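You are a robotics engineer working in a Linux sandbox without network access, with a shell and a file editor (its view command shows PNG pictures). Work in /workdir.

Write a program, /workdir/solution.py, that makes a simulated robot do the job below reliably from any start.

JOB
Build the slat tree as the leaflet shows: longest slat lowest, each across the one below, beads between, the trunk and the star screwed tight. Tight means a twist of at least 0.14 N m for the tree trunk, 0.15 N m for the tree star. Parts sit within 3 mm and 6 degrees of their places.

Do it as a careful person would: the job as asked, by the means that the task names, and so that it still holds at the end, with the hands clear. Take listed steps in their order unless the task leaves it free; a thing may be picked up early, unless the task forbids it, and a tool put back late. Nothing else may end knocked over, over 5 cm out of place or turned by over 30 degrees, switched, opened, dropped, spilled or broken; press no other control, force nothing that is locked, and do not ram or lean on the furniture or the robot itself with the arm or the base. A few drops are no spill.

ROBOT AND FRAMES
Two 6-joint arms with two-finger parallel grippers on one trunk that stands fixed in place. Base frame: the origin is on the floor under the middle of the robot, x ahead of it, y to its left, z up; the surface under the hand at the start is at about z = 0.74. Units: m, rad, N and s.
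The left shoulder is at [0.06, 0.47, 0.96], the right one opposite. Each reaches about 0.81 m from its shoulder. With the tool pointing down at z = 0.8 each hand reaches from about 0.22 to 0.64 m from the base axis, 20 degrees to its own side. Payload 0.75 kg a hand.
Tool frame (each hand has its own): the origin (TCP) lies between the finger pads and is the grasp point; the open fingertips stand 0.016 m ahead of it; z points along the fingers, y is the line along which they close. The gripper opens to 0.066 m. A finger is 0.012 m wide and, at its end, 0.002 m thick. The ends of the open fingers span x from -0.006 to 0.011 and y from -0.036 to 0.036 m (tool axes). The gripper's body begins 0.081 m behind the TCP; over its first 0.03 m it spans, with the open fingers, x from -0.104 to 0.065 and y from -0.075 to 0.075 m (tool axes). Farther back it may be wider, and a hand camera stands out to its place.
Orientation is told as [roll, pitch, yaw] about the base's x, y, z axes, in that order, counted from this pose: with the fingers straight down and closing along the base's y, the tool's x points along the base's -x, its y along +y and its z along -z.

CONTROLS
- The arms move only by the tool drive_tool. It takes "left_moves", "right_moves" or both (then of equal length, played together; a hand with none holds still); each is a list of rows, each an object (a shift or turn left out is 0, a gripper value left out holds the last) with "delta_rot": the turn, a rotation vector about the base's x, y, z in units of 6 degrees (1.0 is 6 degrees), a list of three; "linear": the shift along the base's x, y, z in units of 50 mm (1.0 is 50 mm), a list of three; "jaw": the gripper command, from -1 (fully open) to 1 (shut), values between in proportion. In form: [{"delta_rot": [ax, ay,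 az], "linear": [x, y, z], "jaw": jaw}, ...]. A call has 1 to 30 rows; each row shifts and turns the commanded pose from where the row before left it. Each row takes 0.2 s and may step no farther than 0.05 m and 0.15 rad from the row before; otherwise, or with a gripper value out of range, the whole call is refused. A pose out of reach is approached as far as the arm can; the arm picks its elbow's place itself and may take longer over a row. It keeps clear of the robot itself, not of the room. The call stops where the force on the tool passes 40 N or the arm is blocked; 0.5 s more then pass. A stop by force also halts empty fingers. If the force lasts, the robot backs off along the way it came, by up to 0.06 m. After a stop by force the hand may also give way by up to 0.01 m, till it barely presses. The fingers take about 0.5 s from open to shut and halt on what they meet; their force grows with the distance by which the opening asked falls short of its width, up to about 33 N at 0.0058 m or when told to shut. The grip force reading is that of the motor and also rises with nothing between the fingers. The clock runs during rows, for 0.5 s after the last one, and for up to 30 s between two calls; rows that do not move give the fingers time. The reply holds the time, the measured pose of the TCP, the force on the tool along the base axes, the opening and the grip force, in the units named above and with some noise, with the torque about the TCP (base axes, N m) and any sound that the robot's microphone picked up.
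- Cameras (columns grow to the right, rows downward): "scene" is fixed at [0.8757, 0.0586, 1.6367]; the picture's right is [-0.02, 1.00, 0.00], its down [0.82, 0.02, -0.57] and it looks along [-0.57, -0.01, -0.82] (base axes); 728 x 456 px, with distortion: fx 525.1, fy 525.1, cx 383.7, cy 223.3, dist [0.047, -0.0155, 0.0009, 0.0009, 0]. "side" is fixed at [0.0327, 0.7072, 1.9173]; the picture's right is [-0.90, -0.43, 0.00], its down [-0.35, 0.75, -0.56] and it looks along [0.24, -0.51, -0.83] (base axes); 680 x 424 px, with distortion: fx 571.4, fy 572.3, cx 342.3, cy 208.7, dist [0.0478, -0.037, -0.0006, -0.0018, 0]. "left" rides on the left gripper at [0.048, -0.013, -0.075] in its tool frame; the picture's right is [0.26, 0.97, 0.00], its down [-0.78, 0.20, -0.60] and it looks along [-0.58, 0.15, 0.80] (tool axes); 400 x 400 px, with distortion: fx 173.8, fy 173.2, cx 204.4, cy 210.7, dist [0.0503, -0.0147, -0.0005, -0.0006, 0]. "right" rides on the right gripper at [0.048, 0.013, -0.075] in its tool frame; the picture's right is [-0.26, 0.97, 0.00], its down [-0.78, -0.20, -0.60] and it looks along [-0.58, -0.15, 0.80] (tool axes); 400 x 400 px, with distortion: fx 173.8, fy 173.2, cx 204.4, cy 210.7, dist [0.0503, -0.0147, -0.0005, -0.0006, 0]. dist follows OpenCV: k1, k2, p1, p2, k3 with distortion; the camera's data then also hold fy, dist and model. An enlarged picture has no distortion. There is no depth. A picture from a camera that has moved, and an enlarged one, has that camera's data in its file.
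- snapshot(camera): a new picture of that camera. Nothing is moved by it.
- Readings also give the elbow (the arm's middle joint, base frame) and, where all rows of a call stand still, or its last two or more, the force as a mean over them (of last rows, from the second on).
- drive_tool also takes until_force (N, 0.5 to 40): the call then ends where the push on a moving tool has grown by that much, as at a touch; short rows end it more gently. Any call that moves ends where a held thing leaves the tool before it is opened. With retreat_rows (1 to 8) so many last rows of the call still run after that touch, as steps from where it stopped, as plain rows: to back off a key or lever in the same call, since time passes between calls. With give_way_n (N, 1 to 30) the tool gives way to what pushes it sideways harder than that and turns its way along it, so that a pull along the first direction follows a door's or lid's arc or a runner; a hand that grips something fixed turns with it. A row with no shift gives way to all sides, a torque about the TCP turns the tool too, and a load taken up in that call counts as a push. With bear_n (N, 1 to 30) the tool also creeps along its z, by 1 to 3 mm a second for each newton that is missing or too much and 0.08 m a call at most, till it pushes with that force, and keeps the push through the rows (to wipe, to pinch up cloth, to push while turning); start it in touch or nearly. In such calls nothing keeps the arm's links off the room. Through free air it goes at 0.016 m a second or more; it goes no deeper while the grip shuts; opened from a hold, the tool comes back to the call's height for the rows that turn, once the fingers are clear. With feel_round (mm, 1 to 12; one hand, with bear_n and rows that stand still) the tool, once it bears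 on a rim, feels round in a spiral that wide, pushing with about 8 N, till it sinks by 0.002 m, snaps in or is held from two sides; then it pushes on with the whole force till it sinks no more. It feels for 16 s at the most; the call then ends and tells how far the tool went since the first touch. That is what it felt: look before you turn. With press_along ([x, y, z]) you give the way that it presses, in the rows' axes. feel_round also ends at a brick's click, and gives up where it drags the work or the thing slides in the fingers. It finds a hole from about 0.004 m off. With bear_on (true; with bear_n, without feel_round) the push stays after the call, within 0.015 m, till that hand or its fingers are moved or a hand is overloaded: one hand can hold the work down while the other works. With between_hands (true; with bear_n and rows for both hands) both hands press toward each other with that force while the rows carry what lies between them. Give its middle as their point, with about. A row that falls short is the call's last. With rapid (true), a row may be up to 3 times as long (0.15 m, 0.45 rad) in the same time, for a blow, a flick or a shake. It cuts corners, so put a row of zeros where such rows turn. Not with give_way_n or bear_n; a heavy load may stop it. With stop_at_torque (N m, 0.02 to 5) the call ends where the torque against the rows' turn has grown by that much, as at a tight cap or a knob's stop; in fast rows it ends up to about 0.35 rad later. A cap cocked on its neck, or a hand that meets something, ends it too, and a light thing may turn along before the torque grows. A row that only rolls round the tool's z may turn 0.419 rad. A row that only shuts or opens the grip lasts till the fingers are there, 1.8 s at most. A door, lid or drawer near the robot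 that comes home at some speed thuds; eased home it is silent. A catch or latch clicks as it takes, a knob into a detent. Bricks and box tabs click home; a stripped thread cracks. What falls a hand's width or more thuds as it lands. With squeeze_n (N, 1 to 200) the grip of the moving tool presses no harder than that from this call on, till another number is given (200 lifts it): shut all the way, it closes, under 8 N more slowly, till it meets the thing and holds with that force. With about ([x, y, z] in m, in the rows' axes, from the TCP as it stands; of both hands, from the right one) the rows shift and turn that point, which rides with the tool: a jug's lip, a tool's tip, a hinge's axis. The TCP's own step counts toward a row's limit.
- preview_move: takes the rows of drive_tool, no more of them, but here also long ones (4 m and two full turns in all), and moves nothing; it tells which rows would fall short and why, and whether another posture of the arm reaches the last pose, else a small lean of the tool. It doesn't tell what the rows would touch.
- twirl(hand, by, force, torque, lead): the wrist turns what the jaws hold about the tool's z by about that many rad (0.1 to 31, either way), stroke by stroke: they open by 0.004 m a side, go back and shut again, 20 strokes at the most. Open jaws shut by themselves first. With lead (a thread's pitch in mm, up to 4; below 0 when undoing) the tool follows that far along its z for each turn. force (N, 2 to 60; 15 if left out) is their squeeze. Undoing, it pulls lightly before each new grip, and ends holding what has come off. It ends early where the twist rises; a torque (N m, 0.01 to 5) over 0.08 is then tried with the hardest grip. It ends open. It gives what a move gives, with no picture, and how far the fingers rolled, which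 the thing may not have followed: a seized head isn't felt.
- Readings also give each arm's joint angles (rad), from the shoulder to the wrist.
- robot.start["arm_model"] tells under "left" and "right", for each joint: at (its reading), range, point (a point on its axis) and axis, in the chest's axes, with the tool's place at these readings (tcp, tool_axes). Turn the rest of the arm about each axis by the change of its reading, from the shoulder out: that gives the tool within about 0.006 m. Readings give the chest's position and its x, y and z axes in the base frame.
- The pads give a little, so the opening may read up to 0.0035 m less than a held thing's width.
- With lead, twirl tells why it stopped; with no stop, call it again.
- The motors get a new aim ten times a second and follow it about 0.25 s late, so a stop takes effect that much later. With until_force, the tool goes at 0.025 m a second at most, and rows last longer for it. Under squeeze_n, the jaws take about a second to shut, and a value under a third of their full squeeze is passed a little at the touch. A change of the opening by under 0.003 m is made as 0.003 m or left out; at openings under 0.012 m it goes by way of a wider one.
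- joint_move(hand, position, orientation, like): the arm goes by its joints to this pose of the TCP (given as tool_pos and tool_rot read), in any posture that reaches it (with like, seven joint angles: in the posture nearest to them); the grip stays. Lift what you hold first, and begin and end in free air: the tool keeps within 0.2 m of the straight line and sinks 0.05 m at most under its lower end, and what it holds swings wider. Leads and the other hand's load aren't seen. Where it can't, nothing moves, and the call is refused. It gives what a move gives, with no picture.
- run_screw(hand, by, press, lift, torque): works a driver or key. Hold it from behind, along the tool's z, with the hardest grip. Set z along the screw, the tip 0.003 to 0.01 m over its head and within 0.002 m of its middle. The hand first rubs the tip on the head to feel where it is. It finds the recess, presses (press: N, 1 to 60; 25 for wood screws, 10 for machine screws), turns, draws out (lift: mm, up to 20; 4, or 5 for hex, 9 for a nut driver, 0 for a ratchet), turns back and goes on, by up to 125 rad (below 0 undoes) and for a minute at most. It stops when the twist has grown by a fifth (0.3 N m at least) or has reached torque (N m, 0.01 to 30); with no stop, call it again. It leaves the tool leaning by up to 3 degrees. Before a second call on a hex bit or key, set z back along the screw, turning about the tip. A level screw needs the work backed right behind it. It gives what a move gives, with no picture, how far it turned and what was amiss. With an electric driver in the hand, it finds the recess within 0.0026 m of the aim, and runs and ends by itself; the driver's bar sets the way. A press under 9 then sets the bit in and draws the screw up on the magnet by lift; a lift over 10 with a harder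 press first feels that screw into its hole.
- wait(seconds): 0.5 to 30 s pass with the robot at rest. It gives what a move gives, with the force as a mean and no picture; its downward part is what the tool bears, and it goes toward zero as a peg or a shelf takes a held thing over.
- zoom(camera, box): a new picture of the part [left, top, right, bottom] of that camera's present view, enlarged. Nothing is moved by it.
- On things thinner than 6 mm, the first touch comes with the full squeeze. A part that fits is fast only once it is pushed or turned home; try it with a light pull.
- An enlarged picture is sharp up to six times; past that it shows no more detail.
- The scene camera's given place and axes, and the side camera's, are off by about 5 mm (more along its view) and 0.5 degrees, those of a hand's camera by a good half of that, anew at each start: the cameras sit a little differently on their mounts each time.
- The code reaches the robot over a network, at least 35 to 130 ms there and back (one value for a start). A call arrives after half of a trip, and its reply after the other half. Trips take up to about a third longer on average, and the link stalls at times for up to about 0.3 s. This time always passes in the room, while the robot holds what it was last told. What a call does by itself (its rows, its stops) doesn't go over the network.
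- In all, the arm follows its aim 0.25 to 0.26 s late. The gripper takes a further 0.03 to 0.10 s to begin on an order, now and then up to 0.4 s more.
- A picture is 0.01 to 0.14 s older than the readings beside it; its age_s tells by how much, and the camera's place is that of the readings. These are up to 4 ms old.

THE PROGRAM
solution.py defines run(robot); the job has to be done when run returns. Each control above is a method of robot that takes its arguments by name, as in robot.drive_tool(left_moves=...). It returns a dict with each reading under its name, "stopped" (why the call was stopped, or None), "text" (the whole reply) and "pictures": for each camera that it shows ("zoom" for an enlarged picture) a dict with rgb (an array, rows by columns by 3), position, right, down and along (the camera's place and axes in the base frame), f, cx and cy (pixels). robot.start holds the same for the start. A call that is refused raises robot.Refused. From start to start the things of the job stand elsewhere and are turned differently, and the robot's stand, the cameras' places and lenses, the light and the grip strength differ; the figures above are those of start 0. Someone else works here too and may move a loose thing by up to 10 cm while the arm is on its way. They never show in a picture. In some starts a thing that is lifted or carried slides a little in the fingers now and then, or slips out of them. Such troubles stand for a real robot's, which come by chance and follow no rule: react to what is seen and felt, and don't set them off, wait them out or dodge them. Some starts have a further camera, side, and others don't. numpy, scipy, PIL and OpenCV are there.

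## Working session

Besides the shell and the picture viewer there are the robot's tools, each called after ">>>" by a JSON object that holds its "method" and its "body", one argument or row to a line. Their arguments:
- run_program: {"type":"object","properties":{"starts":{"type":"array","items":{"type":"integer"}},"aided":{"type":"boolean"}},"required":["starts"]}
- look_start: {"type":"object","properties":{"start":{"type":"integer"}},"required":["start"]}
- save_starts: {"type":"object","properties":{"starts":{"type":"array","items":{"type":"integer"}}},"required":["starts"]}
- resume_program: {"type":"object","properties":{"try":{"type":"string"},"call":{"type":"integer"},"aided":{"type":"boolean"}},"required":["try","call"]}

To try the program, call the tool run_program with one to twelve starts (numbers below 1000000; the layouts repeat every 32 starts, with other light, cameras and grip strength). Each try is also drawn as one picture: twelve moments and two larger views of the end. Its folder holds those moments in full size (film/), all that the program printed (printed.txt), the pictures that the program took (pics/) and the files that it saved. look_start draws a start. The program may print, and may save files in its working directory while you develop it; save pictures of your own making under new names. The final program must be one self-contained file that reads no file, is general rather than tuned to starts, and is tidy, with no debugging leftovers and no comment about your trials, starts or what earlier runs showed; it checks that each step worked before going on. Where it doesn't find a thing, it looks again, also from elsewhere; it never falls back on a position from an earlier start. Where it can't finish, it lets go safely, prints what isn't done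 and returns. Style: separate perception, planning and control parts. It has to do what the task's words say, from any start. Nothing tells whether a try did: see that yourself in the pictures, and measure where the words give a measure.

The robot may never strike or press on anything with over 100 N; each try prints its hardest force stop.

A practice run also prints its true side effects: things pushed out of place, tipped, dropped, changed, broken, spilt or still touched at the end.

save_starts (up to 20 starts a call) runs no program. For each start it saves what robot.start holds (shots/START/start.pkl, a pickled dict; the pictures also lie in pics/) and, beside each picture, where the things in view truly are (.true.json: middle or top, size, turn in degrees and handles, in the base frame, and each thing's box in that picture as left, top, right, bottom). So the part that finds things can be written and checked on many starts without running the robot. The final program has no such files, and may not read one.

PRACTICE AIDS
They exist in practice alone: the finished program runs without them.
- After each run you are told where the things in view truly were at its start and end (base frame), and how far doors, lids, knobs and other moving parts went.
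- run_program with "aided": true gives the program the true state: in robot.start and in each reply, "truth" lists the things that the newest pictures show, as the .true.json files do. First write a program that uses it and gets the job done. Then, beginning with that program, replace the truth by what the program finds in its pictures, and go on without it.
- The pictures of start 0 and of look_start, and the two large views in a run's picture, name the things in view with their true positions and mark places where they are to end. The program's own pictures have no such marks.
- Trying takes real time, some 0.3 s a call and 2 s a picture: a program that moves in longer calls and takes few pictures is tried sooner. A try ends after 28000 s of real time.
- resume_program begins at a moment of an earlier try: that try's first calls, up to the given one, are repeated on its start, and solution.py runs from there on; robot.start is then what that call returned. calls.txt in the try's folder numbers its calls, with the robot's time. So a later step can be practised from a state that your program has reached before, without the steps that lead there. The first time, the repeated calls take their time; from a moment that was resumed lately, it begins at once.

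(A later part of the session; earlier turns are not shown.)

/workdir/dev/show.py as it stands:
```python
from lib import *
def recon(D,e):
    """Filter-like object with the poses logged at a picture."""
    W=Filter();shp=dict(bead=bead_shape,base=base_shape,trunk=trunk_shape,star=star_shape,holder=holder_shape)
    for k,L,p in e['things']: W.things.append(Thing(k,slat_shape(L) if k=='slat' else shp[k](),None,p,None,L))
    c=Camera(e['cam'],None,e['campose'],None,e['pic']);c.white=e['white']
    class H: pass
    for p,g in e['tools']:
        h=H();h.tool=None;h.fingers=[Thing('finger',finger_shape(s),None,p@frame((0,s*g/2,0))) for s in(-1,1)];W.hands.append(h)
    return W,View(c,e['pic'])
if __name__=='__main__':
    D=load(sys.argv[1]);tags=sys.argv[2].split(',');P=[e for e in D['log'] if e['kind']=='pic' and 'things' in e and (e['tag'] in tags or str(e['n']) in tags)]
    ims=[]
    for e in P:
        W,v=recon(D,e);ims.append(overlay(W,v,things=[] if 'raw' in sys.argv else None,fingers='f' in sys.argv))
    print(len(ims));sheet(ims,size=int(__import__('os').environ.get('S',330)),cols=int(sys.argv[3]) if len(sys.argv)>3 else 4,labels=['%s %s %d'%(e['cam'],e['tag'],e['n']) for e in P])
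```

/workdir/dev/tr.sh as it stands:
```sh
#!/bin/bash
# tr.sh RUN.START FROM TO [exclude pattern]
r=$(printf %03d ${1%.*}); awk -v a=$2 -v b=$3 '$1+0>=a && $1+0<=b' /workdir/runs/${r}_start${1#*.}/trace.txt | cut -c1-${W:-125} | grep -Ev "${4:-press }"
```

```bash
cd /workdir; wc -l src/*; cat src/60_job*
```

```text
   149 src/10_geometry.py
   171 src/20_shapes.py
   298 src/30_estimate.py
   310 src/32_filter.py
    63 src/34_hand.py
   324 src/36_scene.py
   165 src/40_space.py
   346 src/42_plan.py
   158 src/50_control.py
   284 src/54_skills.py
   424 src/60_job.py
  2692 total


# ======================================================================================
# The job
# ======================================================================================

LAYERS = [layer for length in SLAT_LENGTHS for layer in (('slat', length), ('bead', 0))][:-1]
PATIENCE = 7                # setbacks in one step


class Job:
    """Takes whichever step is next by the state of the tree, so that a setback only means looking again."""

    def __init__(self, robot):
        self.robot, self.world = robot, Filter()
        self.hands = self.world.hands = [Hand(robot, self.world, name) for name in ('left', 'right')]
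        self.left, self.right = self.hands
        self.scene = Scene(robot, self.world)
        self.planner = Planner(self.scene)
        self.skills = Skills(self.scene, self.planner)
        self.base = self.stance = None
        self.finished = set()       # parts that are placed or tight, and checks that are passed
        self.setbacks, self.squarings, self.troubled = Counter(), Counter(), False

    def run(self):
        while self.steps_left() and self.setbacks[self.steps_left()[0][0]] < PATIENCE:
            name, step = self.steps_left()[0]
            if self.troubled or self.table_changed():
                step = partial(self.recover, self.setbacks[name])
            self.troubled = not self.attempt(name, step)
        any(self.attempt('clear the hands', self.clear_hands) for _ in range(3))
        left = [name for name, _ in self.steps_left()]
        print('Not done: ' + '; '.join(left) if left else 'The tree is built.')

    def attempt(self, name, step):
        try:
            step()
            return True
        except Exception as trouble:
            print(f'To {name}: {trouble}')
            self.setbacks[name] += 1
            return False

    def table_changed(self):
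        """Whether a thing on the table seems to be gone, and the hands are free to look into that."""
        return not any(hand.way_out for hand in self.hands) and any(thing.absences > 2 for thing in self.world.things if not thing.parent)

    def recover(self, setbacks):
        """Backs out, takes a load aside or, if that didn't help, lays it down, and looks again."""
        for hand in self.hands:
            hand.leave()
        for hand in self.hands:
            if hand.load():
                self.put_aside(hand, keep=setbacks % 3 != 2 and hand.load().credit > 0)
        self.look_again()

    # The state of the tree

    def riders(self, thing, *kinds):
        return [rider for rider in self.world.things if thing and rider.parent is thing and rider.kind in kinds]

    @property
    def trunk(self):
        return next(iter(self.riders(self.base, 'trunk')), None)

    @property
    def stack(self):
        return sorted(self.riders(self.trunk, 'slat', 'bead'), key=lambda part: part.local[2, 3])

    @property
    def star(self):
        return next(iter(self.riders(self.trunk, 'star')), None)

    def tip(self):
        return self.trunk.above(TRUNK_HEIGHT)

    def seat(self):
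        """The height on the trunk at which the next part comes to rest."""
        return self.stack[-1].local[2, 3] + HOLDS[self.stack[-1].kind][3] if self.stack else COLLAR_HEIGHT

    def slat_yaw(self, k):
        """Halfway between square to the slat below and square to the lowest, so that errors don't add up."""
        ideal = heading(self.stack[0].pose()) + k // 2 * np.pi / 2
        return ideal + wrap(heading(self.stack[k - 2].pose()) + np.pi / 2 - ideal, np.pi) / 2

    def askew(self, k):
        return wrap(self.slat_yaw(k) - heading(self.stack[k].pose()), np.pi)

    def needs_squaring(self, k):
        """The top slat gets the least leeway, as the star will turn it a little. Each try at a slat adds some."""
        leeway = ((1.4 if k == len(LAYERS) - 1 else 2.2) + 0.5 * self.squarings[k]) * DEG
        return not self.star and not any(hand.load() for hand in self.hands) and self.squarings[k] < 7 and abs(self.askew(k)) > leeway

    def steps_left(self):
        stack, done = self.stack, self.finished
        steps = [('look round', 'survey' in done, self.survey),
                 ('set the base within reach', self.base in done and self.base in self.world.things, self.place_base),
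                 ('put the trunk on the base', self.trunk, self.set_trunk),
                 ('screw the trunk tight', self.trunk in done, self.screw_trunk)]
        for k, (kind, _) in enumerate(LAYERS):
            steps.append((f'thread {kind} {k // 2 + 1}', k < len(stack), self.add_layer))
            if kind == 'slat' and k:
                steps.append((f'set slat {k // 2 + 1} across', k < len(stack) and not self.needs_squaring(k), partial(self.square, k)))
        steps += [('check the slats', 'slats' in done or self.setbacks['check the slats'] > 2, self.check_slats),
                  ('put the star on', self.star, self.set_star),
                  ('screw the star tight', self.star in done, self.screw_star), ('check the tree', 'tree' in done, self.check_tree)]
        return [(name, step) for name, is_done, step in steps if not is_done]

    # Looking

    def park(self):
        for hand in self.hands:
            hand.leave()
        for hand in self.hands:
            if not hand.load():
                self.skills.travel(hand, self.planner.parking(hand))

    def look_from_afar(self):
        views = {name: self.scene.snapshot(name) for name in self.scene.fixed}
        for view in views.values():
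            self.scene.take_stock(view)
        for point in ((0.38, -0.17), (0.38, 0.17), (0.55, -0.1), (0.55, 0.2)):
            view = self.scene.close_up('scene', np.r_[point, TABLE_Z], 0.19)
            if view:
                self.scene.take_stock(view)
        self.scene.note_clutter(views['scene'])

    def look_round(self, enough=lambda: False):
        """Each empty hand in turn shows its camera the table from several sides, till enough is found."""
        for hand in self.hands:
            if not hand.load() and not enough():
                self.park()
                hand.grip(FULL_GAP)
                for pose in self.planner.viewpoints(hand):
                    if not enough() and self.planner.is_free(hand, pose):
                        self.skills.travel(hand, pose)
                        self.scene.take_stock(self.scene.snapshot(hand.name))
                self.park()

    def survey(self):
        for name in self.scene.fixed:
            self.scene.take_stock(View(self.scene.cameras[name], self.robot.start['pictures'][name]))
        self.park()
        self.look_from_afar()
        self.scene.release()
        self.look_round()
        self.finished.add('survey')

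    def locate_tree(self):
        """Makes sure of the place and heading of what has been built so far."""
        base = self.base
        self.world.loosen(base, spread(1, 3))
        views = [view for view in (self.scene.close_up(name, base.above(0.1), 0.19) for name in self.scene.fixed) if view]
        if self.scene.measure(views, base)[base] < 1:
            any(self.scene.relocate(view, base, 0.12) for view in views)
        if self.scene.trace_slats(views, base)[base] < 1 and self.trunk in self.finished:
            raise Setback('the tree is not to be seen')
        self.planner.work_spot = base.place()[:2]

    def inspect_top(self):
        """A loose trunk or star may have come off its pin, and a part that was lost may have gone over it."""
        for part in (self.star, self.trunk):
            if part and part not in self.finished:
                if self.scene.watch(self.scene.cameras, part.above(HOLDS[part.kind][3] / 2), 0.6 * HOLDS[part.kind][3], part)[part] < 0:
                    self.world.forget(part)
        if not self.trunk:
            kind, length, pin, height = 'trunk', 0, self.base, STUD_TOP - 8 * MM
        elif len(self.stack) < len(LAYERS):
            kind, length, pin, height = *LAYERS[len(self.stack)], self.trunk, self.seat()
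        else:
            kind, length, pin, height = 'star', 0, self.trunk, TRUNK_HEIGHT - 9 * MM
        if not self.star and not any(hand.load() for hand in self.hands) and pin in self.finished:
            options = [(frame((0, 0, height), turn_z(yaw)), ON_PIN, length) for yaw in (ANY_YAW[:12] if kind in SKEWS else [0])]
            views = [self.scene.close_up(name, pin.above(height + HOLDS[kind][3] / 2), 0.11) for name in self.scene.cameras]
            part = next(filter(None, (self.scene.adopt(view, kind, options, pin) for view in views if view)), None)
            if part and sum(self.scene.measure([view])[part] for view in views) < 1:      # from above, a lower slat can feign it
                self.world.forget(part)

    def look_again(self):
        self.park()
        if self.trunk:
            self.locate_tree()
        if self.base in self.world.things:
            self.inspect_top()
        self.look_from_afar()
        for thing in self.world.things:
            thing.absences = 0

    def find(self, kind, length=0):
        """The part of a kind that a hand holds, else the one that lies nearest to the work."""
        def candidates():
            held = [hand.load() for hand in self.hands if hand.load() and hand.load().kind == kind]
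            loose = [thing for thing in self.scene.loose(kind, length) if thing.credit > 0]
            spot = self.planner.work_spot
            return held or sorted(loose, key=lambda thing: (
                len(thing.witnesses) < 2, self.planner.tried[thing], norm(thing.place()[:2] - spot) if kind == 'bead' else 0))

        self.look_round(candidates)
        if not candidates():
            raise Setback(f'no {kind} is to be seen')
        return candidates()[0]

    # Fetching

    def fetch(self, thing, target, hands):
        """Ends with the thing in a hand that can bring it to the target, if need be by way of the table."""
        for _ in range(3):
            if thing.parent is None:
                grasp = self.planner.grasp_for(thing, target, hands)
                self.planner.tried.update([thing, grasp and (thing, grasp.style)])
                if grasp is None:
                    self.draw_out(thing)
                    raise Setback(f'the {thing.kind} was out of reach')
                self.skills.make_way(Body(grasp.hand, grasp.opening), grasp.approach(), np.r_[self.planner.work_spot, TABLE_Z])
                self.skills.pick(grasp)
            hand = next(hand for hand in self.hands if hand.load() is thing)
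            if not target or (hand in hands and self.planner.lowering(hand, thing, thing.local, target)[0] < np.inf):
                return hand
            self.put_aside(hand, target, hands)
        raise Setback(f'no grasp of the {thing.kind} serves')

    def draw_out(self, thing):
        """Rakes a slat or a bead away from the deck, once the parts in its way are laid aside."""
        if thing.kind not in ('slat', 'bead') or thing.place()[0] > 0.25 or thing.credit < 2:
            return
        way = np.vstack([thing.balls() + np.r_[share * Rake.WAY, 0] for share in np.linspace(0, 1.2, 5)])
        self.scene.clutter = np.vstack([self.scene.clutter, way])
        for other in self.scene.all('slat') + self.scene.all('bead'):
            if other.parent is None and other.place()[0] > thing.place()[0] and clearances(other.balls(), way).min() < 5 * MM:
                self.put_aside(self.fetch(other, None, self.hands))
        rake = self.planner.raking(thing)
        if rake:
            self.skills.make_way(Body(rake.hand, rake.opening), rake.approach(), np.r_[self.planner.work_spot, TABLE_Z])
            self.skills.draw(rake)

    def put_aside(self, hand, target=None, hands=(), keep=False):
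        load = hand.load()
        place = self.planner.resting_place(hand, load, load.local, target, hands)
        if place is None and not keep:
            raise Setback(f'there is no place to lay the {load.kind} down')
        if place:
            (self.skills.carry_over if keep else self.skills.set_down)(hand, place)

    def hold_base(self, hand, stance=None):
        """Has a hand press on the base, in a given stance or in the best one."""
        if hand.way_out and stance in (None, self.stance):
            return self.skills.check_hold(hand, self.base)
        hand.leave()
        stances = [stance] if stance else [(hand, *option[1:]) for option in self.planner.presses(hand, self.base)]
        if not stances:
            raise Setback('there is no room to hold the base')
        self.stance = stances[0]
        self.skills.hold_down(hand, self.base, *self.stance[1:])

    # The leaflet's steps

    def place_base(self):
        base = self.find('base')
        if base.parent is None:
            self.planner.choose_work_spot(base)
        for thing in self.planner.in_the_way():
            if base.parent:
                self.put_aside(self.fetch(base, None, self.hands))
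            self.put_aside(self.fetch(thing, None, self.hands))
        spot = np.r_[self.planner.work_spot, TABLE_Z]
        if base.parent or norm(base.place() - spot) > 3 * MM:
            target = Target(spot.copy)
            self.skills.set_down(self.fetch(base, target, self.hands), target)
        self.base = base
        self.finished.add(base)

    def collar_plan(self):
        """A stance in which one hand holds the base, and the other hand's stroke on the collar."""
        stances = [(hand, *option[1:]) for hand in self.hands for option in self.planner.presses(hand, self.base)[:16:2]]
        for hand, yaw, lean in [self.stance] + stances:
            rivals = Body(hand, PRESS_GAP).balls(hand.joints_for(press_pose(self.base, yaw, lean)))
            stroke = self.planner.collar_stroke(hand.other(), self.base, self.trunk, rivals)
            if stroke:
                return (hand, yaw, lean), stroke
        raise Setback("there is no room to reach the trunk's collar")

    def mount(self, part, pin, height):
        self.world.reset(part, frame((0, 0, height), turn_z(heading(part.pose()) - heading(pin.pose()))), pin, ON_PIN * (1, 1, 1, 1, 1, 0.3))

    def set_on(self, part, pin, height):
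        """Lets a threaded part down on its pin. Held from above, it gets a first turn and stays in the fingers."""
        target = Target(lambda: pin.above(height), spared=self.world.family(self.base), upright=part.kind == 'star', screwed=True)
        hand = self.fetch(part, target, [self.right])
        if pin is self.base:
            self.hold_base(self.left)
            self.skills.check_load(hand)
        self.skills.thread(hand, target, pin, 2.5 * MM)
        self.hold_base(self.left)
        from_above = slant(part.local) < 8 * DEG
        self.mount(part, pin, height - min(target.sunk(part), 7 * MM))      # any more is a slide in the fingers
        hand.way_out = [shifted(hand.pose(), 55 * MM * UP)]
        if not from_above:
            hand.leave()
        elif part.kind == 'trunk':
            self.skills.spin(hand, 2.5)
        else:
            self.skills.stroke(hand, part, 2.5)

    def take_hold(self, grasp, period):
        """Has the fingers shut on a part that is to be turned, with the wrist wound back."""
        self.hold_base(self.left)
        if grasp.hand.way_out:
            grasp.hand.opening = grasp.opening
            self.skills.regrip(grasp, self.base, period)
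            self.skills.check_hold(self.left, self.base)
        else:
            self.skills.approach(grasp)
            if not grasp.hand.holds(grasp.width):
                raise Setback(f'the fingers missed the {grasp.thing.kind}')

    def set_trunk(self):
        self.set_on(self.find('trunk'), self.base, STUD_TOP)

    def screw_trunk(self):
        trunk, hand = self.trunk, self.right
        grasp = Grasp(hand, trunk, hand.azimuth(trunk.place()) + 2.5 - heading(trunk.pose()), 0)
        resisted = False
        for _ in range(10):
            self.world.loosen(trunk, spread(0.1, 0, 1))
            self.scene.watch([self.left.name], trunk.above(COLLAR_HEIGHT / 2), 40 * MM, self.base)
            if trunk.local[2, 3] < BASE_HEIGHT + (5 if resisted else 0.7) * MM:
                break
            self.take_hold(grasp, 5.1)
            grasp.opening, resisted = 18 * MM, self.skills.spin(hand, 2.55)
        hand.leave()
        stance, stroke = self.collar_plan()
        holder = stance[0]
        holder.other().leave()
        self.hold_base(holder, stance)
        twists = [0.0]
        while twists[-1] < 0.27 and min(twists[-3:]) < 0.19:        # the arm's own friction reads as up to 0.18 N m
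            if len(twists) > 5:
                raise Setback('the trunk is not tight yet')
            twists.append(self.skills.wrench(holder.other(), self.base, *stroke))
        self.finished.add(trunk)
        holder.leave()

    def add_layer(self):
        k, seat = len(self.stack), self.seat()
        part = self.find(*LAYERS[k])
        if k == 0:
            yaws = self.planner.first_heading(self.left, self.base, part, self.tip()) + ANY_YAW[::6]
        else:
            yaws = self.slat_yaw(k) + ANY_YAW[::12] if part.kind == 'slat' else ANY_YAW
        target = Target(self.tip, yaws, TRUNK_HEIGHT - seat, self.world.family(self.base))
        hand = self.fetch(part, target, self.hands)
        self.skills.thread(hand, target, self.trunk, 5 * MM)
        self.mount(part, self.trunk, seat)
        try:
            hand.leave()
            self.world.loosen(self.base, spread(0.7))
            self.scene.watch([hand.other().name], part.place(), max(0.6 * part.length, 40 * MM), part)
            self.skills.sight(hand, part, part.place, 0)
        except Setback:
            self.world.forget(part)
            raise

    def square(self, k):
        """Sets a slat across the one below by shutting the fingers on it. What lies on it may turn along."""
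        slat = self.stack[k]
        self.measure_slats()
        if not self.needs_squaring(k):
            return
        self.squarings[k] += 1 if abs(self.askew(k)) < 12 * DEG else 0.25
        grasp = self.planner.squaring(slat, np.clip(self.askew(k), -10 * DEG, 10 * DEG), self.world.family(self.base))
        if grasp:
            self.skills.make_way(Body(grasp.hand, grasp.opening), grasp.approach(), self.tip())
            self.skills.approach(grasp)
            if grasp.hand.holds(grasp.width):
                turned = frame(axes=turn_z(wrap(heading(grasp.hand.pose()) - heading(slat.pose()), np.pi)))
                for part in self.stack[k:]:
                    part.local = part.local @ turned
            grasp.hand.leave()
            self.measure_slats()

    def measure_slats(self):
        self.world.loosen(self.base, spread(0.7))
        for slat in self.stack[::2]:
            self.world.loosen(slat, spread(0.2, 3))
        return self.scene.trace_slats(self.scene.close_ups(self.scene.cameras, self.trunk.above(0.1), 0.13), self.base)

    def check_slats(self):
        verdicts = self.measure_slats()
        if any(verdicts[slat] < 0 for slat in self.stack[::2]):
            raise Setback('not all slats are to be seen in their places')
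        self.finished.add('slats')

    def set_star(self):
        self.set_on(self.find('star'), self.trunk, TRUNK_HEIGHT)

    def screw_star(self):
        star, hand = self.star, self.right
        grasp = min((Grasp(hand, star, yaw, 0) for yaw in (0, np.pi)), key=lambda grasp: abs(hand.joints_for(grasp.pose())[5] + 1.2))
        grasp.opening, grasp.hover = FULL_GAP, 52 * MM
        for _ in range(24):
            self.take_hold(grasp, np.pi)
            if self.skills.stroke(hand, star, 2.4):
                self.finished.add(star)
                return
        raise Setback('the star does not come tight')

    def check_tree(self):
        self.park()
        self.locate_tree()
        self.check_slats()
        if any(abs(self.askew(k)) > 6 * DEG for k in range(2, len(LAYERS), 2)):
            raise Setback('a slat is not square to the others')
        self.finished.add('tree')

    def clear_hands(self):
        for hand in self.hands:
            hand.leave()
            if hand.load():
                self.put_aside(hand)
        self.park()


def run(robot):
    Job(robot).run()
```

```bash
cd /workdir; cat src/54_skills*; W=220 dev/tr.sh 33.144 120 200
```

```text
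# ======================================================================================
# Control, 2: skills, each guided and checked by the cameras
# ======================================================================================

IN_HAND = np.r_[np.array([1.0, 0.5, 1.0]) * MM, np.array([0.7, 2.0, 0.7]) * DEG]
HOLDING_DOWN = 24 * MM, -0.3
SQUEEZES = {'bead': 14}     # N; out of a hard grip a round bead would shoot far
TIGHT = 0.25        # N m as read, which leaves room for the wrist's friction


class Skills:
    def __init__(self, scene, planner):
        self.scene, self.world, self.planner = scene, scene.world, planner

    def travel(self, hand, pose):
        hand.leave()
        goal = hand.joints_for(pose)
        if np.abs(goal - hand.arm.read).max() > 0.03:
            routes = (Router(self.scene, hand, goal, room).route() for room in (TRAVEL_ROOM, 12 * MM, 7 * MM))
            stops = next(filter(None, routes), None)
            if stops is None:
                raise Setback(f'the {hand.name} hand has no free way')
            hand.swing(stops)

    def make_way(self, body, poses, point):
        """Sends the other hand out of the way of a body's poses, to where it sees the point; a loaded one only at need."""
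        hand, other = body.hand, body.hand.other()
        if not other.way_out:
            hand.leave()
            rivals = np.vstack([body.balls(q) for q in [hand.arm.read] + [hand.joints_for(pose) for pose in poses]])
            if not other.load() or clearances(Body.of(other).balls(other.arm.read), rivals).min() < 30 * MM:
                self.travel(other, self.planner.standby(other, point, rivals))

    def sight(self, hand, thing, point, radius=30 * MM):
        """Makes sure that a thing is where it is thought to be, by the hand's own camera if that can see it."""
        view = self.scene.snapshot(hand.name)
        verdicts = [self.scene.measure([view], thing)[thing]]
        if radius or verdicts[0] < 1:
            verdicts.append(self.scene.measure([self.scene.close_up(hand.name, point(), radius or 50 * MM)], thing)[thing])
        for name in [hand.other().name] + self.scene.fixed:
            if max(verdicts) < 1 and (min(verdicts) == 0 or thing.parent or len(self.world.family(thing)) > 1):
                verdicts.append(self.scene.watch([name], point(), max(radius, 0.6 * thing.length, 60 * MM), thing)[thing])
        if max(verdicts) < 1:
            thing.credit = 0
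            self.scene.take_stock(view)
            raise Setback(f'the {thing.kind} is not where it was')

    def approach(self, grasp):
        """Brings the open fingers round a thing."""
        hand, thing = grasp.hand, grasp.thing
        hand.leave()
        hand.grip(grasp.opening)
        self.travel(hand, grasp.pose(grasp.hover))
        self.sight(hand, thing, lambda: carry(grasp.pose(), (0, 0, PAD)), 30 * MM * (thing.kind in ('base', 'trunk') or thing.lying()))
        hand.way_out, hand.opening = [grasp.pose(grasp.hover)], grasp.opening
        hand.slide(grasp.pose(max(grasp.hover - 15 * MM, 20 * MM)), grasp.pose(20 * MM), step=6 * MM)
        self.sight(hand, thing, lambda: carry(grasp.pose(), (0, 0, PAD)), 0)
        for rise in (10 * MM, 4 * MM, 0):
            hand.sink(grasp.pose(rise))

    def pick(self, grasp):
        hand, thing = grasp.hand, grasp.thing
        self.approach(grasp)
        if not hand.holds(grasp.width, SQUEEZES.get(thing.kind, 200)):
            raise Setback(f'the fingers missed the {thing.kind}')
        error = hand.miss(grasp.pose(), (0, 0, PAD)) @ hand.pose()[:3, :3] * (1, 0, 1)
        self.world.reset(thing, shifted(grasp.grip, error), hand.tool, IN_HAND)
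        self.world.loosen(thing, np.array([0, 0, 0, 0.4, 0, 0.25]) * grasp.roll)      # the pads may hold it by its edges
        lifts = [shifted(hand.pose(), rise * MM * UP) for rise in (45, 30, 18)]
        space = Space(self.scene, Body.of(hand))
        hand.way_out = [next((pose for pose in lifts if space.gaps(hand.joints_for(pose)).min() > 12 * MM),
                             lifts[-1 if thing.kind == 'slat' else 0])]
        hand.leave()
        self.check_load(hand)

    def check_load(self, hand):
        """Looks how a lifted part sits in the fingers, and lifts it by as much as it has slid down."""
        load = hand.load()
        height = load.place()[2]
        if load.kind == 'trunk':        # only from the side can one see how far the rod has slid
            self.world.loosen(load, np.r_[12 * MM * np.abs(load.local[:3, 2]), 0, 0, 0])
            self.scene.watch([hand.other().name] + self.scene.fixed, load.above(COLLAR_HEIGHT), 70 * MM, load)
        self.sight(hand, load, load.place, max(25 * MM, load.length / 4, HOLDS[load.kind][3] / 2))
        if load.place()[2] < height - 7 * MM:
            hand.slide(shifted(hand.pose(), (height - load.place()[2] + 5 * MM) * UP))

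    def draw(self, rake):
        hand, thing = rake.hand, rake.thing
        self.approach(rake)
        for _ in range(5):
            if hand.miss(rake.pose(), (0, 0, FINGERTIP))[2] < 6 * MM:       # else it has slid off
                hand.bear(6 * MM)
            hand.press(Rake.WAY / 5)
        thing.local = shifted(thing.local, Rake.WAY)
        self.world.loosen(thing, spread(8, 8))
        hand.way_out = [shifted(hand.pose(), 45 * MM * UP)]
        hand.leave()

    def carry_over(self, hand, target, aside=np.zeros(3)):
        """Brings a load over a target. Gives the tool's pose for each height, and the depth to be had."""
        load = hand.load()
        _, yaw, depth = self.planner.lowering(hand, load, load.local, target, hand.arm.read)
        if yaw is None:
            raise Setback(f'the {load.kind} cannot be brought down as it is held')

        def goal(rise):
            return target.pose(yaw, rise) @ inverse(load.local)

        pose = shifted(goal(HOVER), goal(0)[:3, :3] @ aside * (1, 1, 0))
        if Space(self.scene, Body.of(hand)).cost([goal(HOVER), pose]) == np.inf:
            pose = goal(HOVER)
        self.make_way(Body.of(hand), [pose, goal(0), goal(-depth)], target.point())
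        self.travel(hand, pose)
        self.world.loosen(load, SLID / 6)
        hand.way_out, hand.opening = [goal(HOVER)], np.clip(hand.gap + 15 * MM, HOLDS[load.kind][0], FULL_GAP)
        return goal, depth

    def set_down(self, hand, target):
        load = hand.load()
        for view in filter(None, self.scene.close_ups(self.scene.fixed, target.point(), 0.14)):
            self.scene.take_stock(view)
        goal, _ = self.carry_over(hand, target)
        self.scene.measure([self.scene.snapshot(hand.name)])
        hand.slide(goal(18 * MM), step=6 * MM)
        if load.kind in ('trunk', 'star'):      # these topple unless they are truly upright
            self.scene.watch(self.scene.cameras, load.above(HOLDS[load.kind][3] / 2), 0.6 * HOLDS[load.kind][3])
            hand.slide(goal(12 * MM))
        for rise in (8 * MM, 2 * MM):
            hand.sink(goal(rise), load.local[:3, 3])
        if target.sunk(load) < -9 * MM:
            raise Setback(f'something lies under the {load.kind}')
        hand.press((target.sunk(load) - 3 * MM) * UP)
        self.world.reset(load, resting(load.place(), heading(load.pose())), None, spread(2, 3, 0.1, 0.05))
        hand.grip(hand.opening)
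        hand.way_out = [shifted(hand.pose(), (HOLDS[load.kind][3] - HOLDS[load.kind][2] + HOVER) * UP)]
        hand.leave()
        self.sight(hand, load, load.place, 0)

    def line_up(self, hand, goal, target, base):
        """Comes down to just over a pin while all cameras compare it with the load's hole."""
        load, other = hand.load(), hand.other().name
        hand.slide(goal(HOVER), goal(20 * MM), step=6 * MM)
        hand.sink(goal(13 * MM), load.local[:3, 3])
        views = self.scene.close_ups([other] + self.scene.fixed, load.place(), max(0.55 * load.length, 30 * MM))
        if self.scene.measure(views + [self.scene.close_up(hand.name, target.point() + 13 * MM * UP, 30 * MM)], base)[load] < 1:
            self.sight(hand, load, load.place, 0)
        hand.sink(goal(8 * MM), load.local[:3, 3])
        self.scene.watch([other], target.point() + 8 * MM * UP, 30 * MM)
        hand.sink(goal(4 * MM), load.local[:3, 3])
        for rise in (3.5 * MM, 3 * MM, 2 * MM):
            if norm(hand.miss(goal(0), load.local[:3, 3])[:2]) > 0.7 * MM:
                hand.nudge(hand.miss(goal(rise), load.local[:3, 3]))
        return norm(hand.miss(goal(0), load.local[:3, 3])[:2]) < 1.3 * MM

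    def enter(self, hand, goal, target, base, entry):
        """Presses a load gently on its pin, and tells whether it is seen to be over it by the entry."""
        load = hand.load()
        for _ in range(12):
            if target.sunk(load) < entry + 2 * MM and hand.lag[2] > -11 * MM:
                astray = hand.miss(goal(0), load.local[:3, 3]) * (1, 1, 0) * (target.sunk(load) < entry and norm(hand.lag[:2]) < 2.5 * MM)
                hand.press(astray - max(0.5 * MM, 3.5 * MM - 1.5 * norm(astray)) * UP)
        self.world.loosen(load, SLID / 3)
        self.world.loosen(base, spread(0.5))
        verdicts = self.scene.watch([hand.name, hand.other().name], target.point(), max(0.45 * load.length, 30 * MM), base)
        if verdicts[load] < 1:
            self.sight(hand, load, load.place, 0)
        return target.sunk(load) > entry and norm((load.place() - target.point())[:2]) < 8 * MM

    def thread(self, hand, target, pin, entry):
        """Lowers a load's hole over a pin, by the entry at least, and on as far as the hand has room."""
        load, base = hand.load(), pin.root()
        goal, depth = self.carry_over(hand, target, np.array([-15, 22 * hand.side, 0]) * MM)
        self.world.loosen(base, spread(0.5))
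        self.sight(hand, pin, lambda: (target.point() + load.place()) / 2, 45 * MM)
        doubt = self.world.doubt(load, pin, target.point())
        for offset in np.array([0, 0, 0, 2.5, -2.5]) * MM:
            target.offset = offset * doubt
            if self.line_up(hand, goal, target, base) and self.enter(hand, goal, target, base, entry):
                break
            hand.ease()
        else:
            raise Setback(f'the {load.kind} does not go over its pin')
        while target.screwed and hand.lag[2] > -8 * MM and target.sunk(load) < 14 * MM:
            hand.press(-3 * MM * UP)
        while target.sunk(load) < depth - 3 * MM:
            before = target.sunk(load)
            hand.press(hand.miss(goal(-min(depth - 1 * MM, before + 20 * MM)), load.local[:3, 3]))
            if target.sunk(load) < before + 3 * MM:
                break

    def hold_down(self, hand, base, yaw, lean):
        """Presses the base on the table so that it cannot turn."""
        self.make_way(Body(hand, PRESS_GAP), press_approach(base, yaw, lean), base.place())
        hand.leave()
        hand.grip(PRESS_GAP)
        self.travel(hand, press_approach(base, yaw, lean)[0])
        self.sight(hand, base, lambda: base.above(STUD_TOP))
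        poses = press_approach(base, yaw, lean)
        hand.way_out, hand.opening = poses[1::-1], 0
        hand.slide(poses[1])
        for pose in poses[2:]:
            hand.sink(pose)
        hand.bear(*HOLDING_DOWN)
        self.world.loosen(base, spread(1))
        self.world.loosen(hand.tool, spread(1, 0.3, 1, 0.3))
        self.sight(hand, base, lambda: base.above(STUD_TOP))
        self.check_hold(hand, base)

    @staticmethod
    def check_hold(hand, base):
        tips = carry(hand.pose(), PRESSING_TIPS) - base.above(BASE_HEIGHT)
        if abs(tips[2]) > 6 * MM or not 18 * MM < norm(tips[:2]) < 42 * MM:
            raise Setback('the fingertips are not on the base')

    @staticmethod
    def spin(hand, end):
        """Turns the trunk clockwise by its rod, up to a reading of the wrist. Tells whether it resisted.

        The thin rod then rolls out of the pads, as it would under a push.
        """
        hand.bear(0)
        start = hand.arm.read[5]
        for reading in np.linspace(start, end, 5)[1:]:
            if hand.roll(reading - hand.arm.read[5], 0.11, stop_at_torque=0.2) or hand.gap < 0.5 * ROD_RADIUS:
                return True
        return False

    @staticmethod
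    def stroke(hand, star, end):
        """Presses on the star and turns it clockwise, up to a reading of the wrist. Tells whether it came tight."""
        before, tight = hand.arm.read[5], False
        for _ in range(4):
            if tight or hand.arm.read[5] > end - 0.15:
                break
            hand.bear(10 * MM)
            if hand.roll(end - hand.arm.read[5], 0.11, stop_at_torque=0.2) or hand.twist > 0.13:
                hand.other().bear(*HOLDING_DOWN)
                hand.bear(10 * MM)
                tight = any(hand.roll(0.04) or hand.twist >= TIGHT for _ in range(8))
        hand.ease()
        star.local = star.local @ frame(axes=turn_z(before - hand.arm.read[5]))
        return tight

    def regrip(self, grasp, base, period):
        """Opens, winds the wrist back and shuts on the same part again.

        The hand doesn't follow small shifts of the part: staying put draws it back, following would walk the base away.
        """
        hand, part = grasp.hand, grasp.thing
        hand.grip(grasp.opening)
        self.world.loosen(base, spread(1.5, 3))
        self.world.loosen(part, spread(0.1, 3, 0.8, 0.3))
        self.scene.measure([self.scene.snapshot(hand.name)], base)
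        if hand.arm.read[5] - period > -3:
            hand.roll(-period)
        self.sight(hand, part, part.place, 0)
        miss = part.above(carry(grasp.local, (0, 0, PAD))[2]) - carry(hand.pose(), (0, 0, PAD))
        miss[:2] *= max(0.0, 1 - 2.5 * MM / (norm(miss[:2]) + 1e-9))
        if norm(miss[:2]) > 0.7 * MM or abs(miss[2]) > 3 * MM:
            hand.nudge(miss)
        if not hand.holds(grasp.width):
            raise Setback(f'the fingers missed the {part.kind}')

    def wrench(self, hand, base, yaw, lean, sweep):
        """One stroke on the trunk's collar, taken from the side. Gives the greatest twist."""
        hand.leave()
        hand.grip(42 * MM)
        self.travel(hand, collar_pose(base, yaw, lean, 0.07))
        self.sight(hand, base, lambda: base.above(BASE_HEIGHT + 20 * MM), 40 * MM)
        hand.way_out, hand.opening = [collar_pose(base, yaw, lean, 0.07)], 44 * MM
        hand.slide(collar_pose(base, yaw, lean, 0.022))
        hand.slide(collar_pose(base, yaw, lean), step=5 * MM)
        if not hand.holds(2 * COLLAR_RADIUS):
            raise Setback("the fingers missed the trunk's collar")
        twists = []
        for k in range(1, int(round(sweep / (6 * DEG))) + 1):
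            hand.drive([{'delta_rot': [0, 0, -0.25]}] * 4 + [STILL] * 2)
            hand.way_out = [collar_pose(base, yaw - k * 6 * DEG, lean, 0.07)]
            twists.append(hand.twist)
        hand.leave()
        self.world.loosen(base, spread(2))
        return float(np.mean(twists[-3:]))
 121   200    . le 0.8mm 0.1deg ho9 ba9 be9 be9 st9 0.3s
 121   200  set_trunk
 122   204   pick G(right trunk lean25 off0 c0.22)
 125   210    . ri 0.4mm 0.2deg ho9 SL5 sl7! sl8! tr9 0.4s
 126   210    . riz 0.1mm 0.0deg ho9 tr6 0.1s
 128   214    . ri 0.5mm 0.1deg ho9 SL3 SL3 sl7! st9 tr9 0.6s
 132   220    holds (True, 0.0048)
 136   222    . lez 0.5mm 0.3deg st9 0.1s
 136   222    . scz 0.1mm 0.0deg ho9 tr9 0.2s
 136   222    . siz 0.6mm 0.0deg ho9 st9 tr9 0.2s
 137   222    . ri 0.1mm 0.1deg ho8 SL5 SL5 sl7 st9 tr9 0.4s
 138   222    . riz 0.3mm 0.0deg ho8 st9 tr8 0.1s
 138   222    = ('gap 4.8', 'in hand', '[-0.  -0.6 -0.1]', '[ 0.3  0.  -0.2]')
 138   222   hold_down left base -1.29 0.977
 141   230    . le 4.8mm 1.1deg ho9 ba8 be9 be9 tr9 0.2s
 142   230    . lez 0.6mm 0.2deg ba7 be9 be9 be9 be9 be9 0.2s
 148   241    . le 0.5mm 0.1deg ho9 ba8 st7 tr9 0.2s
 149   241    . lez 0.8mm 0.2deg ba8 be9 0.1s
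 152   241   . lez 0.7mm 0.1deg ho9 st8 tr9 0.1s
 152   241   . scz 0.2mm 0.0deg ho9 st8 tr9 0.2s
 152   241   . siz 0.6mm 0.0deg ho9 SL5 st8 tr9 0.3s
 153   241   . ri 0.2mm 0.0deg ho9 SL5 SL5 sl7! st9 tr9 0.6s
 154   241   . riz 0.2mm 0.0deg ho9 st9 tr8 0.3s
 154   241   thread right base 0.0025
 156   248    . ri 0.2mm 0.2deg ho8 BA1 SL5 be9 st9 tr9 0.6s
 156   248      again ri BA1(-98)
 157   248    . riz 0.0mm 0.0deg BA2 tr9 0.2s
 157   248      again ri BA2(-69)
 157   248    . ri 0.1mm 0.0deg ho8 BA1 SL5 be9 st9 tr9 0.6s
 157   248    SETBACK the base is not where it was
 157   248  recover 1
 160   256   put_aside right
 162   265   look_again
 166   269    . sc 0.1mm 0.0deg ho9 sl9 sl9 sl7 sl9 sl9 sl7 be9 be9 be9 st8 tr9 be9 be8 0.3s
 166   269    . si 0.2mm 0.0deg ho9 sl9? sl9? sl9? be9 be9 be9 st9 tr9 be9 be9 ba9 0.3s
 167   269    . scz 0.2mm 0.0deg ho9 sl9 sl9 be9 be9 be9 st9 tr9 be9 be9 ba9 0.3s
 168   269    . scz 0.2mm 0.0deg ho9 sl9 sl9 sl9 sl9 sl9 sl9 be9 be9 be9 tr9 be9 ba9 0.3s
 169   269    . scz 0.1mm 0.0deg ho9 sl9 sl9 sl9 be9 be9 be9 st9 tr9 be9 be9 ba9 0.3s
 170   269    . scz 0.2mm 0.0deg ho9 sl9 sl9 sl9 sl9 sl9 sl9 be9 be9 st8 tr9 be9 be9 ba9 0.4s
 170   269    = holder(3,4) slat90(3,2) slat140(3,3) slat115(3,2) slat190(3,3) slat65(3,2) slat165(3,2) bead(3,4) bead(3,4) bead(3,3) star(3,4) trunk(3,4) bead(3,3) bead(3,3) base(3,2)
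 170   269  place_base
 170   269  set_trunk
 170   269   hold_down left base -1.29 0.977
 174   283    . le 0.9mm 0.1deg ho9 be9 tr9 ba9 0.3s
 175   283    . lez 0.8mm 0.2deg be9 be9 be9 be9 BA4 0.2s
 175   283      again le ba8(88)
 175   283      REFIT base 3.4mm 0.1deg
 181   294    . le 1.4mm 0.1deg ho9 st9 tr9 ba9 0.2s
 182   294    . lez 0.9mm 0.2deg be9 ba8 0.1s
 185   294   . lez 0.1mm 0.1deg ho9 st8 tr9 ba9 0.2s
 185   294   . scz 0.1mm 0.0deg ho9 be9 st8 tr9 0.2s
 185   294   . siz 2.6mm 0.2deg ho9 sl9 sl9 sl9 tr9 0.2s
 186   294   . ri 0.6mm 0.2deg ho9 sl6! SL5 SL5 SL5 st9 tr9 0.9s
 187   294   . riz 0.4mm 0.1deg ho8 SL5 SL5 tr9 0.3s
 187   294   thread right base 0.0025
 189   300    . ri 0.4mm 0.2deg ho9 SL0 SL5 SL2 be9 be9 st9 tr9 BA0 0.6s
 189   300      again ri BA0(-97)
 190   300    . riz 0.0mm 0.0deg tr9 BA2 0.2s
 190   300      again ri BA2(-62)
 190   300    . ri 0.1mm 0.0deg ho9 SL0 SL5 SL2 be9 be9 st9 tr9 BA0 0.7s
 190   300    SETBACK the base is not where it was
 190   300  recover 1
 193   308   put_aside right
 195   317   look_again
 199   322    . sc 0.2mm 0.0deg ho9 sl9 sl9 sl7 sl9 sl9 sl7 be9 be9 st8 tr9 0.4s
 199   322    . si 0.1mm 0.0deg ho9 sl9? sl8? sl8? sl9 sl9? sl9? be9 be9 be9 st8 tr9 be9 be9 ba9 0.3s
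 200   322    . scz 0.1mm 0.0deg ho9 sl9 sl9 be9 be9 st9 tr9 ba9 0.6s
```

```bash
cd /workdir; cat dev/many.py | head -50; S=1.5 python dev/many.py 3 33.144:156,157,189,190 33.142:73,74
```

```text
from lib import *
from show import recon
import os
ims=[];L=[]
for spec in sys.argv[2:]:
    run,_,ns=spec.partition(':');D=load(run)
    for e in D['log']:
        if e['kind']=='pic' and str(e['n']) in ns.split(','):
            if 'things' in e and not os.environ.get('RAW'):
                W,v=recon(D,e)
                for h in W.hands: h.body_balls=lambda q:np.zeros((1,4));h.arm=type('A',(),{'read':None})
                ims.append(overlay(W,v))
            else: ims.append(e['pic']['rgb'])
            L.append('%s %d %s %s'%(run,e['n'],e['cam'][:2],e['tag']))
sheet(ims,cols=int(sys.argv[1]),size=int(os.environ.get('S',350)),labels=L)Traceback (most recent call last):
  File "/workdir/dev/many.py", line 15, in <module>
    sheet(ims,cols=int(sys.argv[1]),size=int(os.environ.get('S',350)),labels=L)
                                         ~~~^^^^^^^^^^^^^^^^^^^^^^^^^
ValueError: invalid literal for int() with base 10: '1.5'
```

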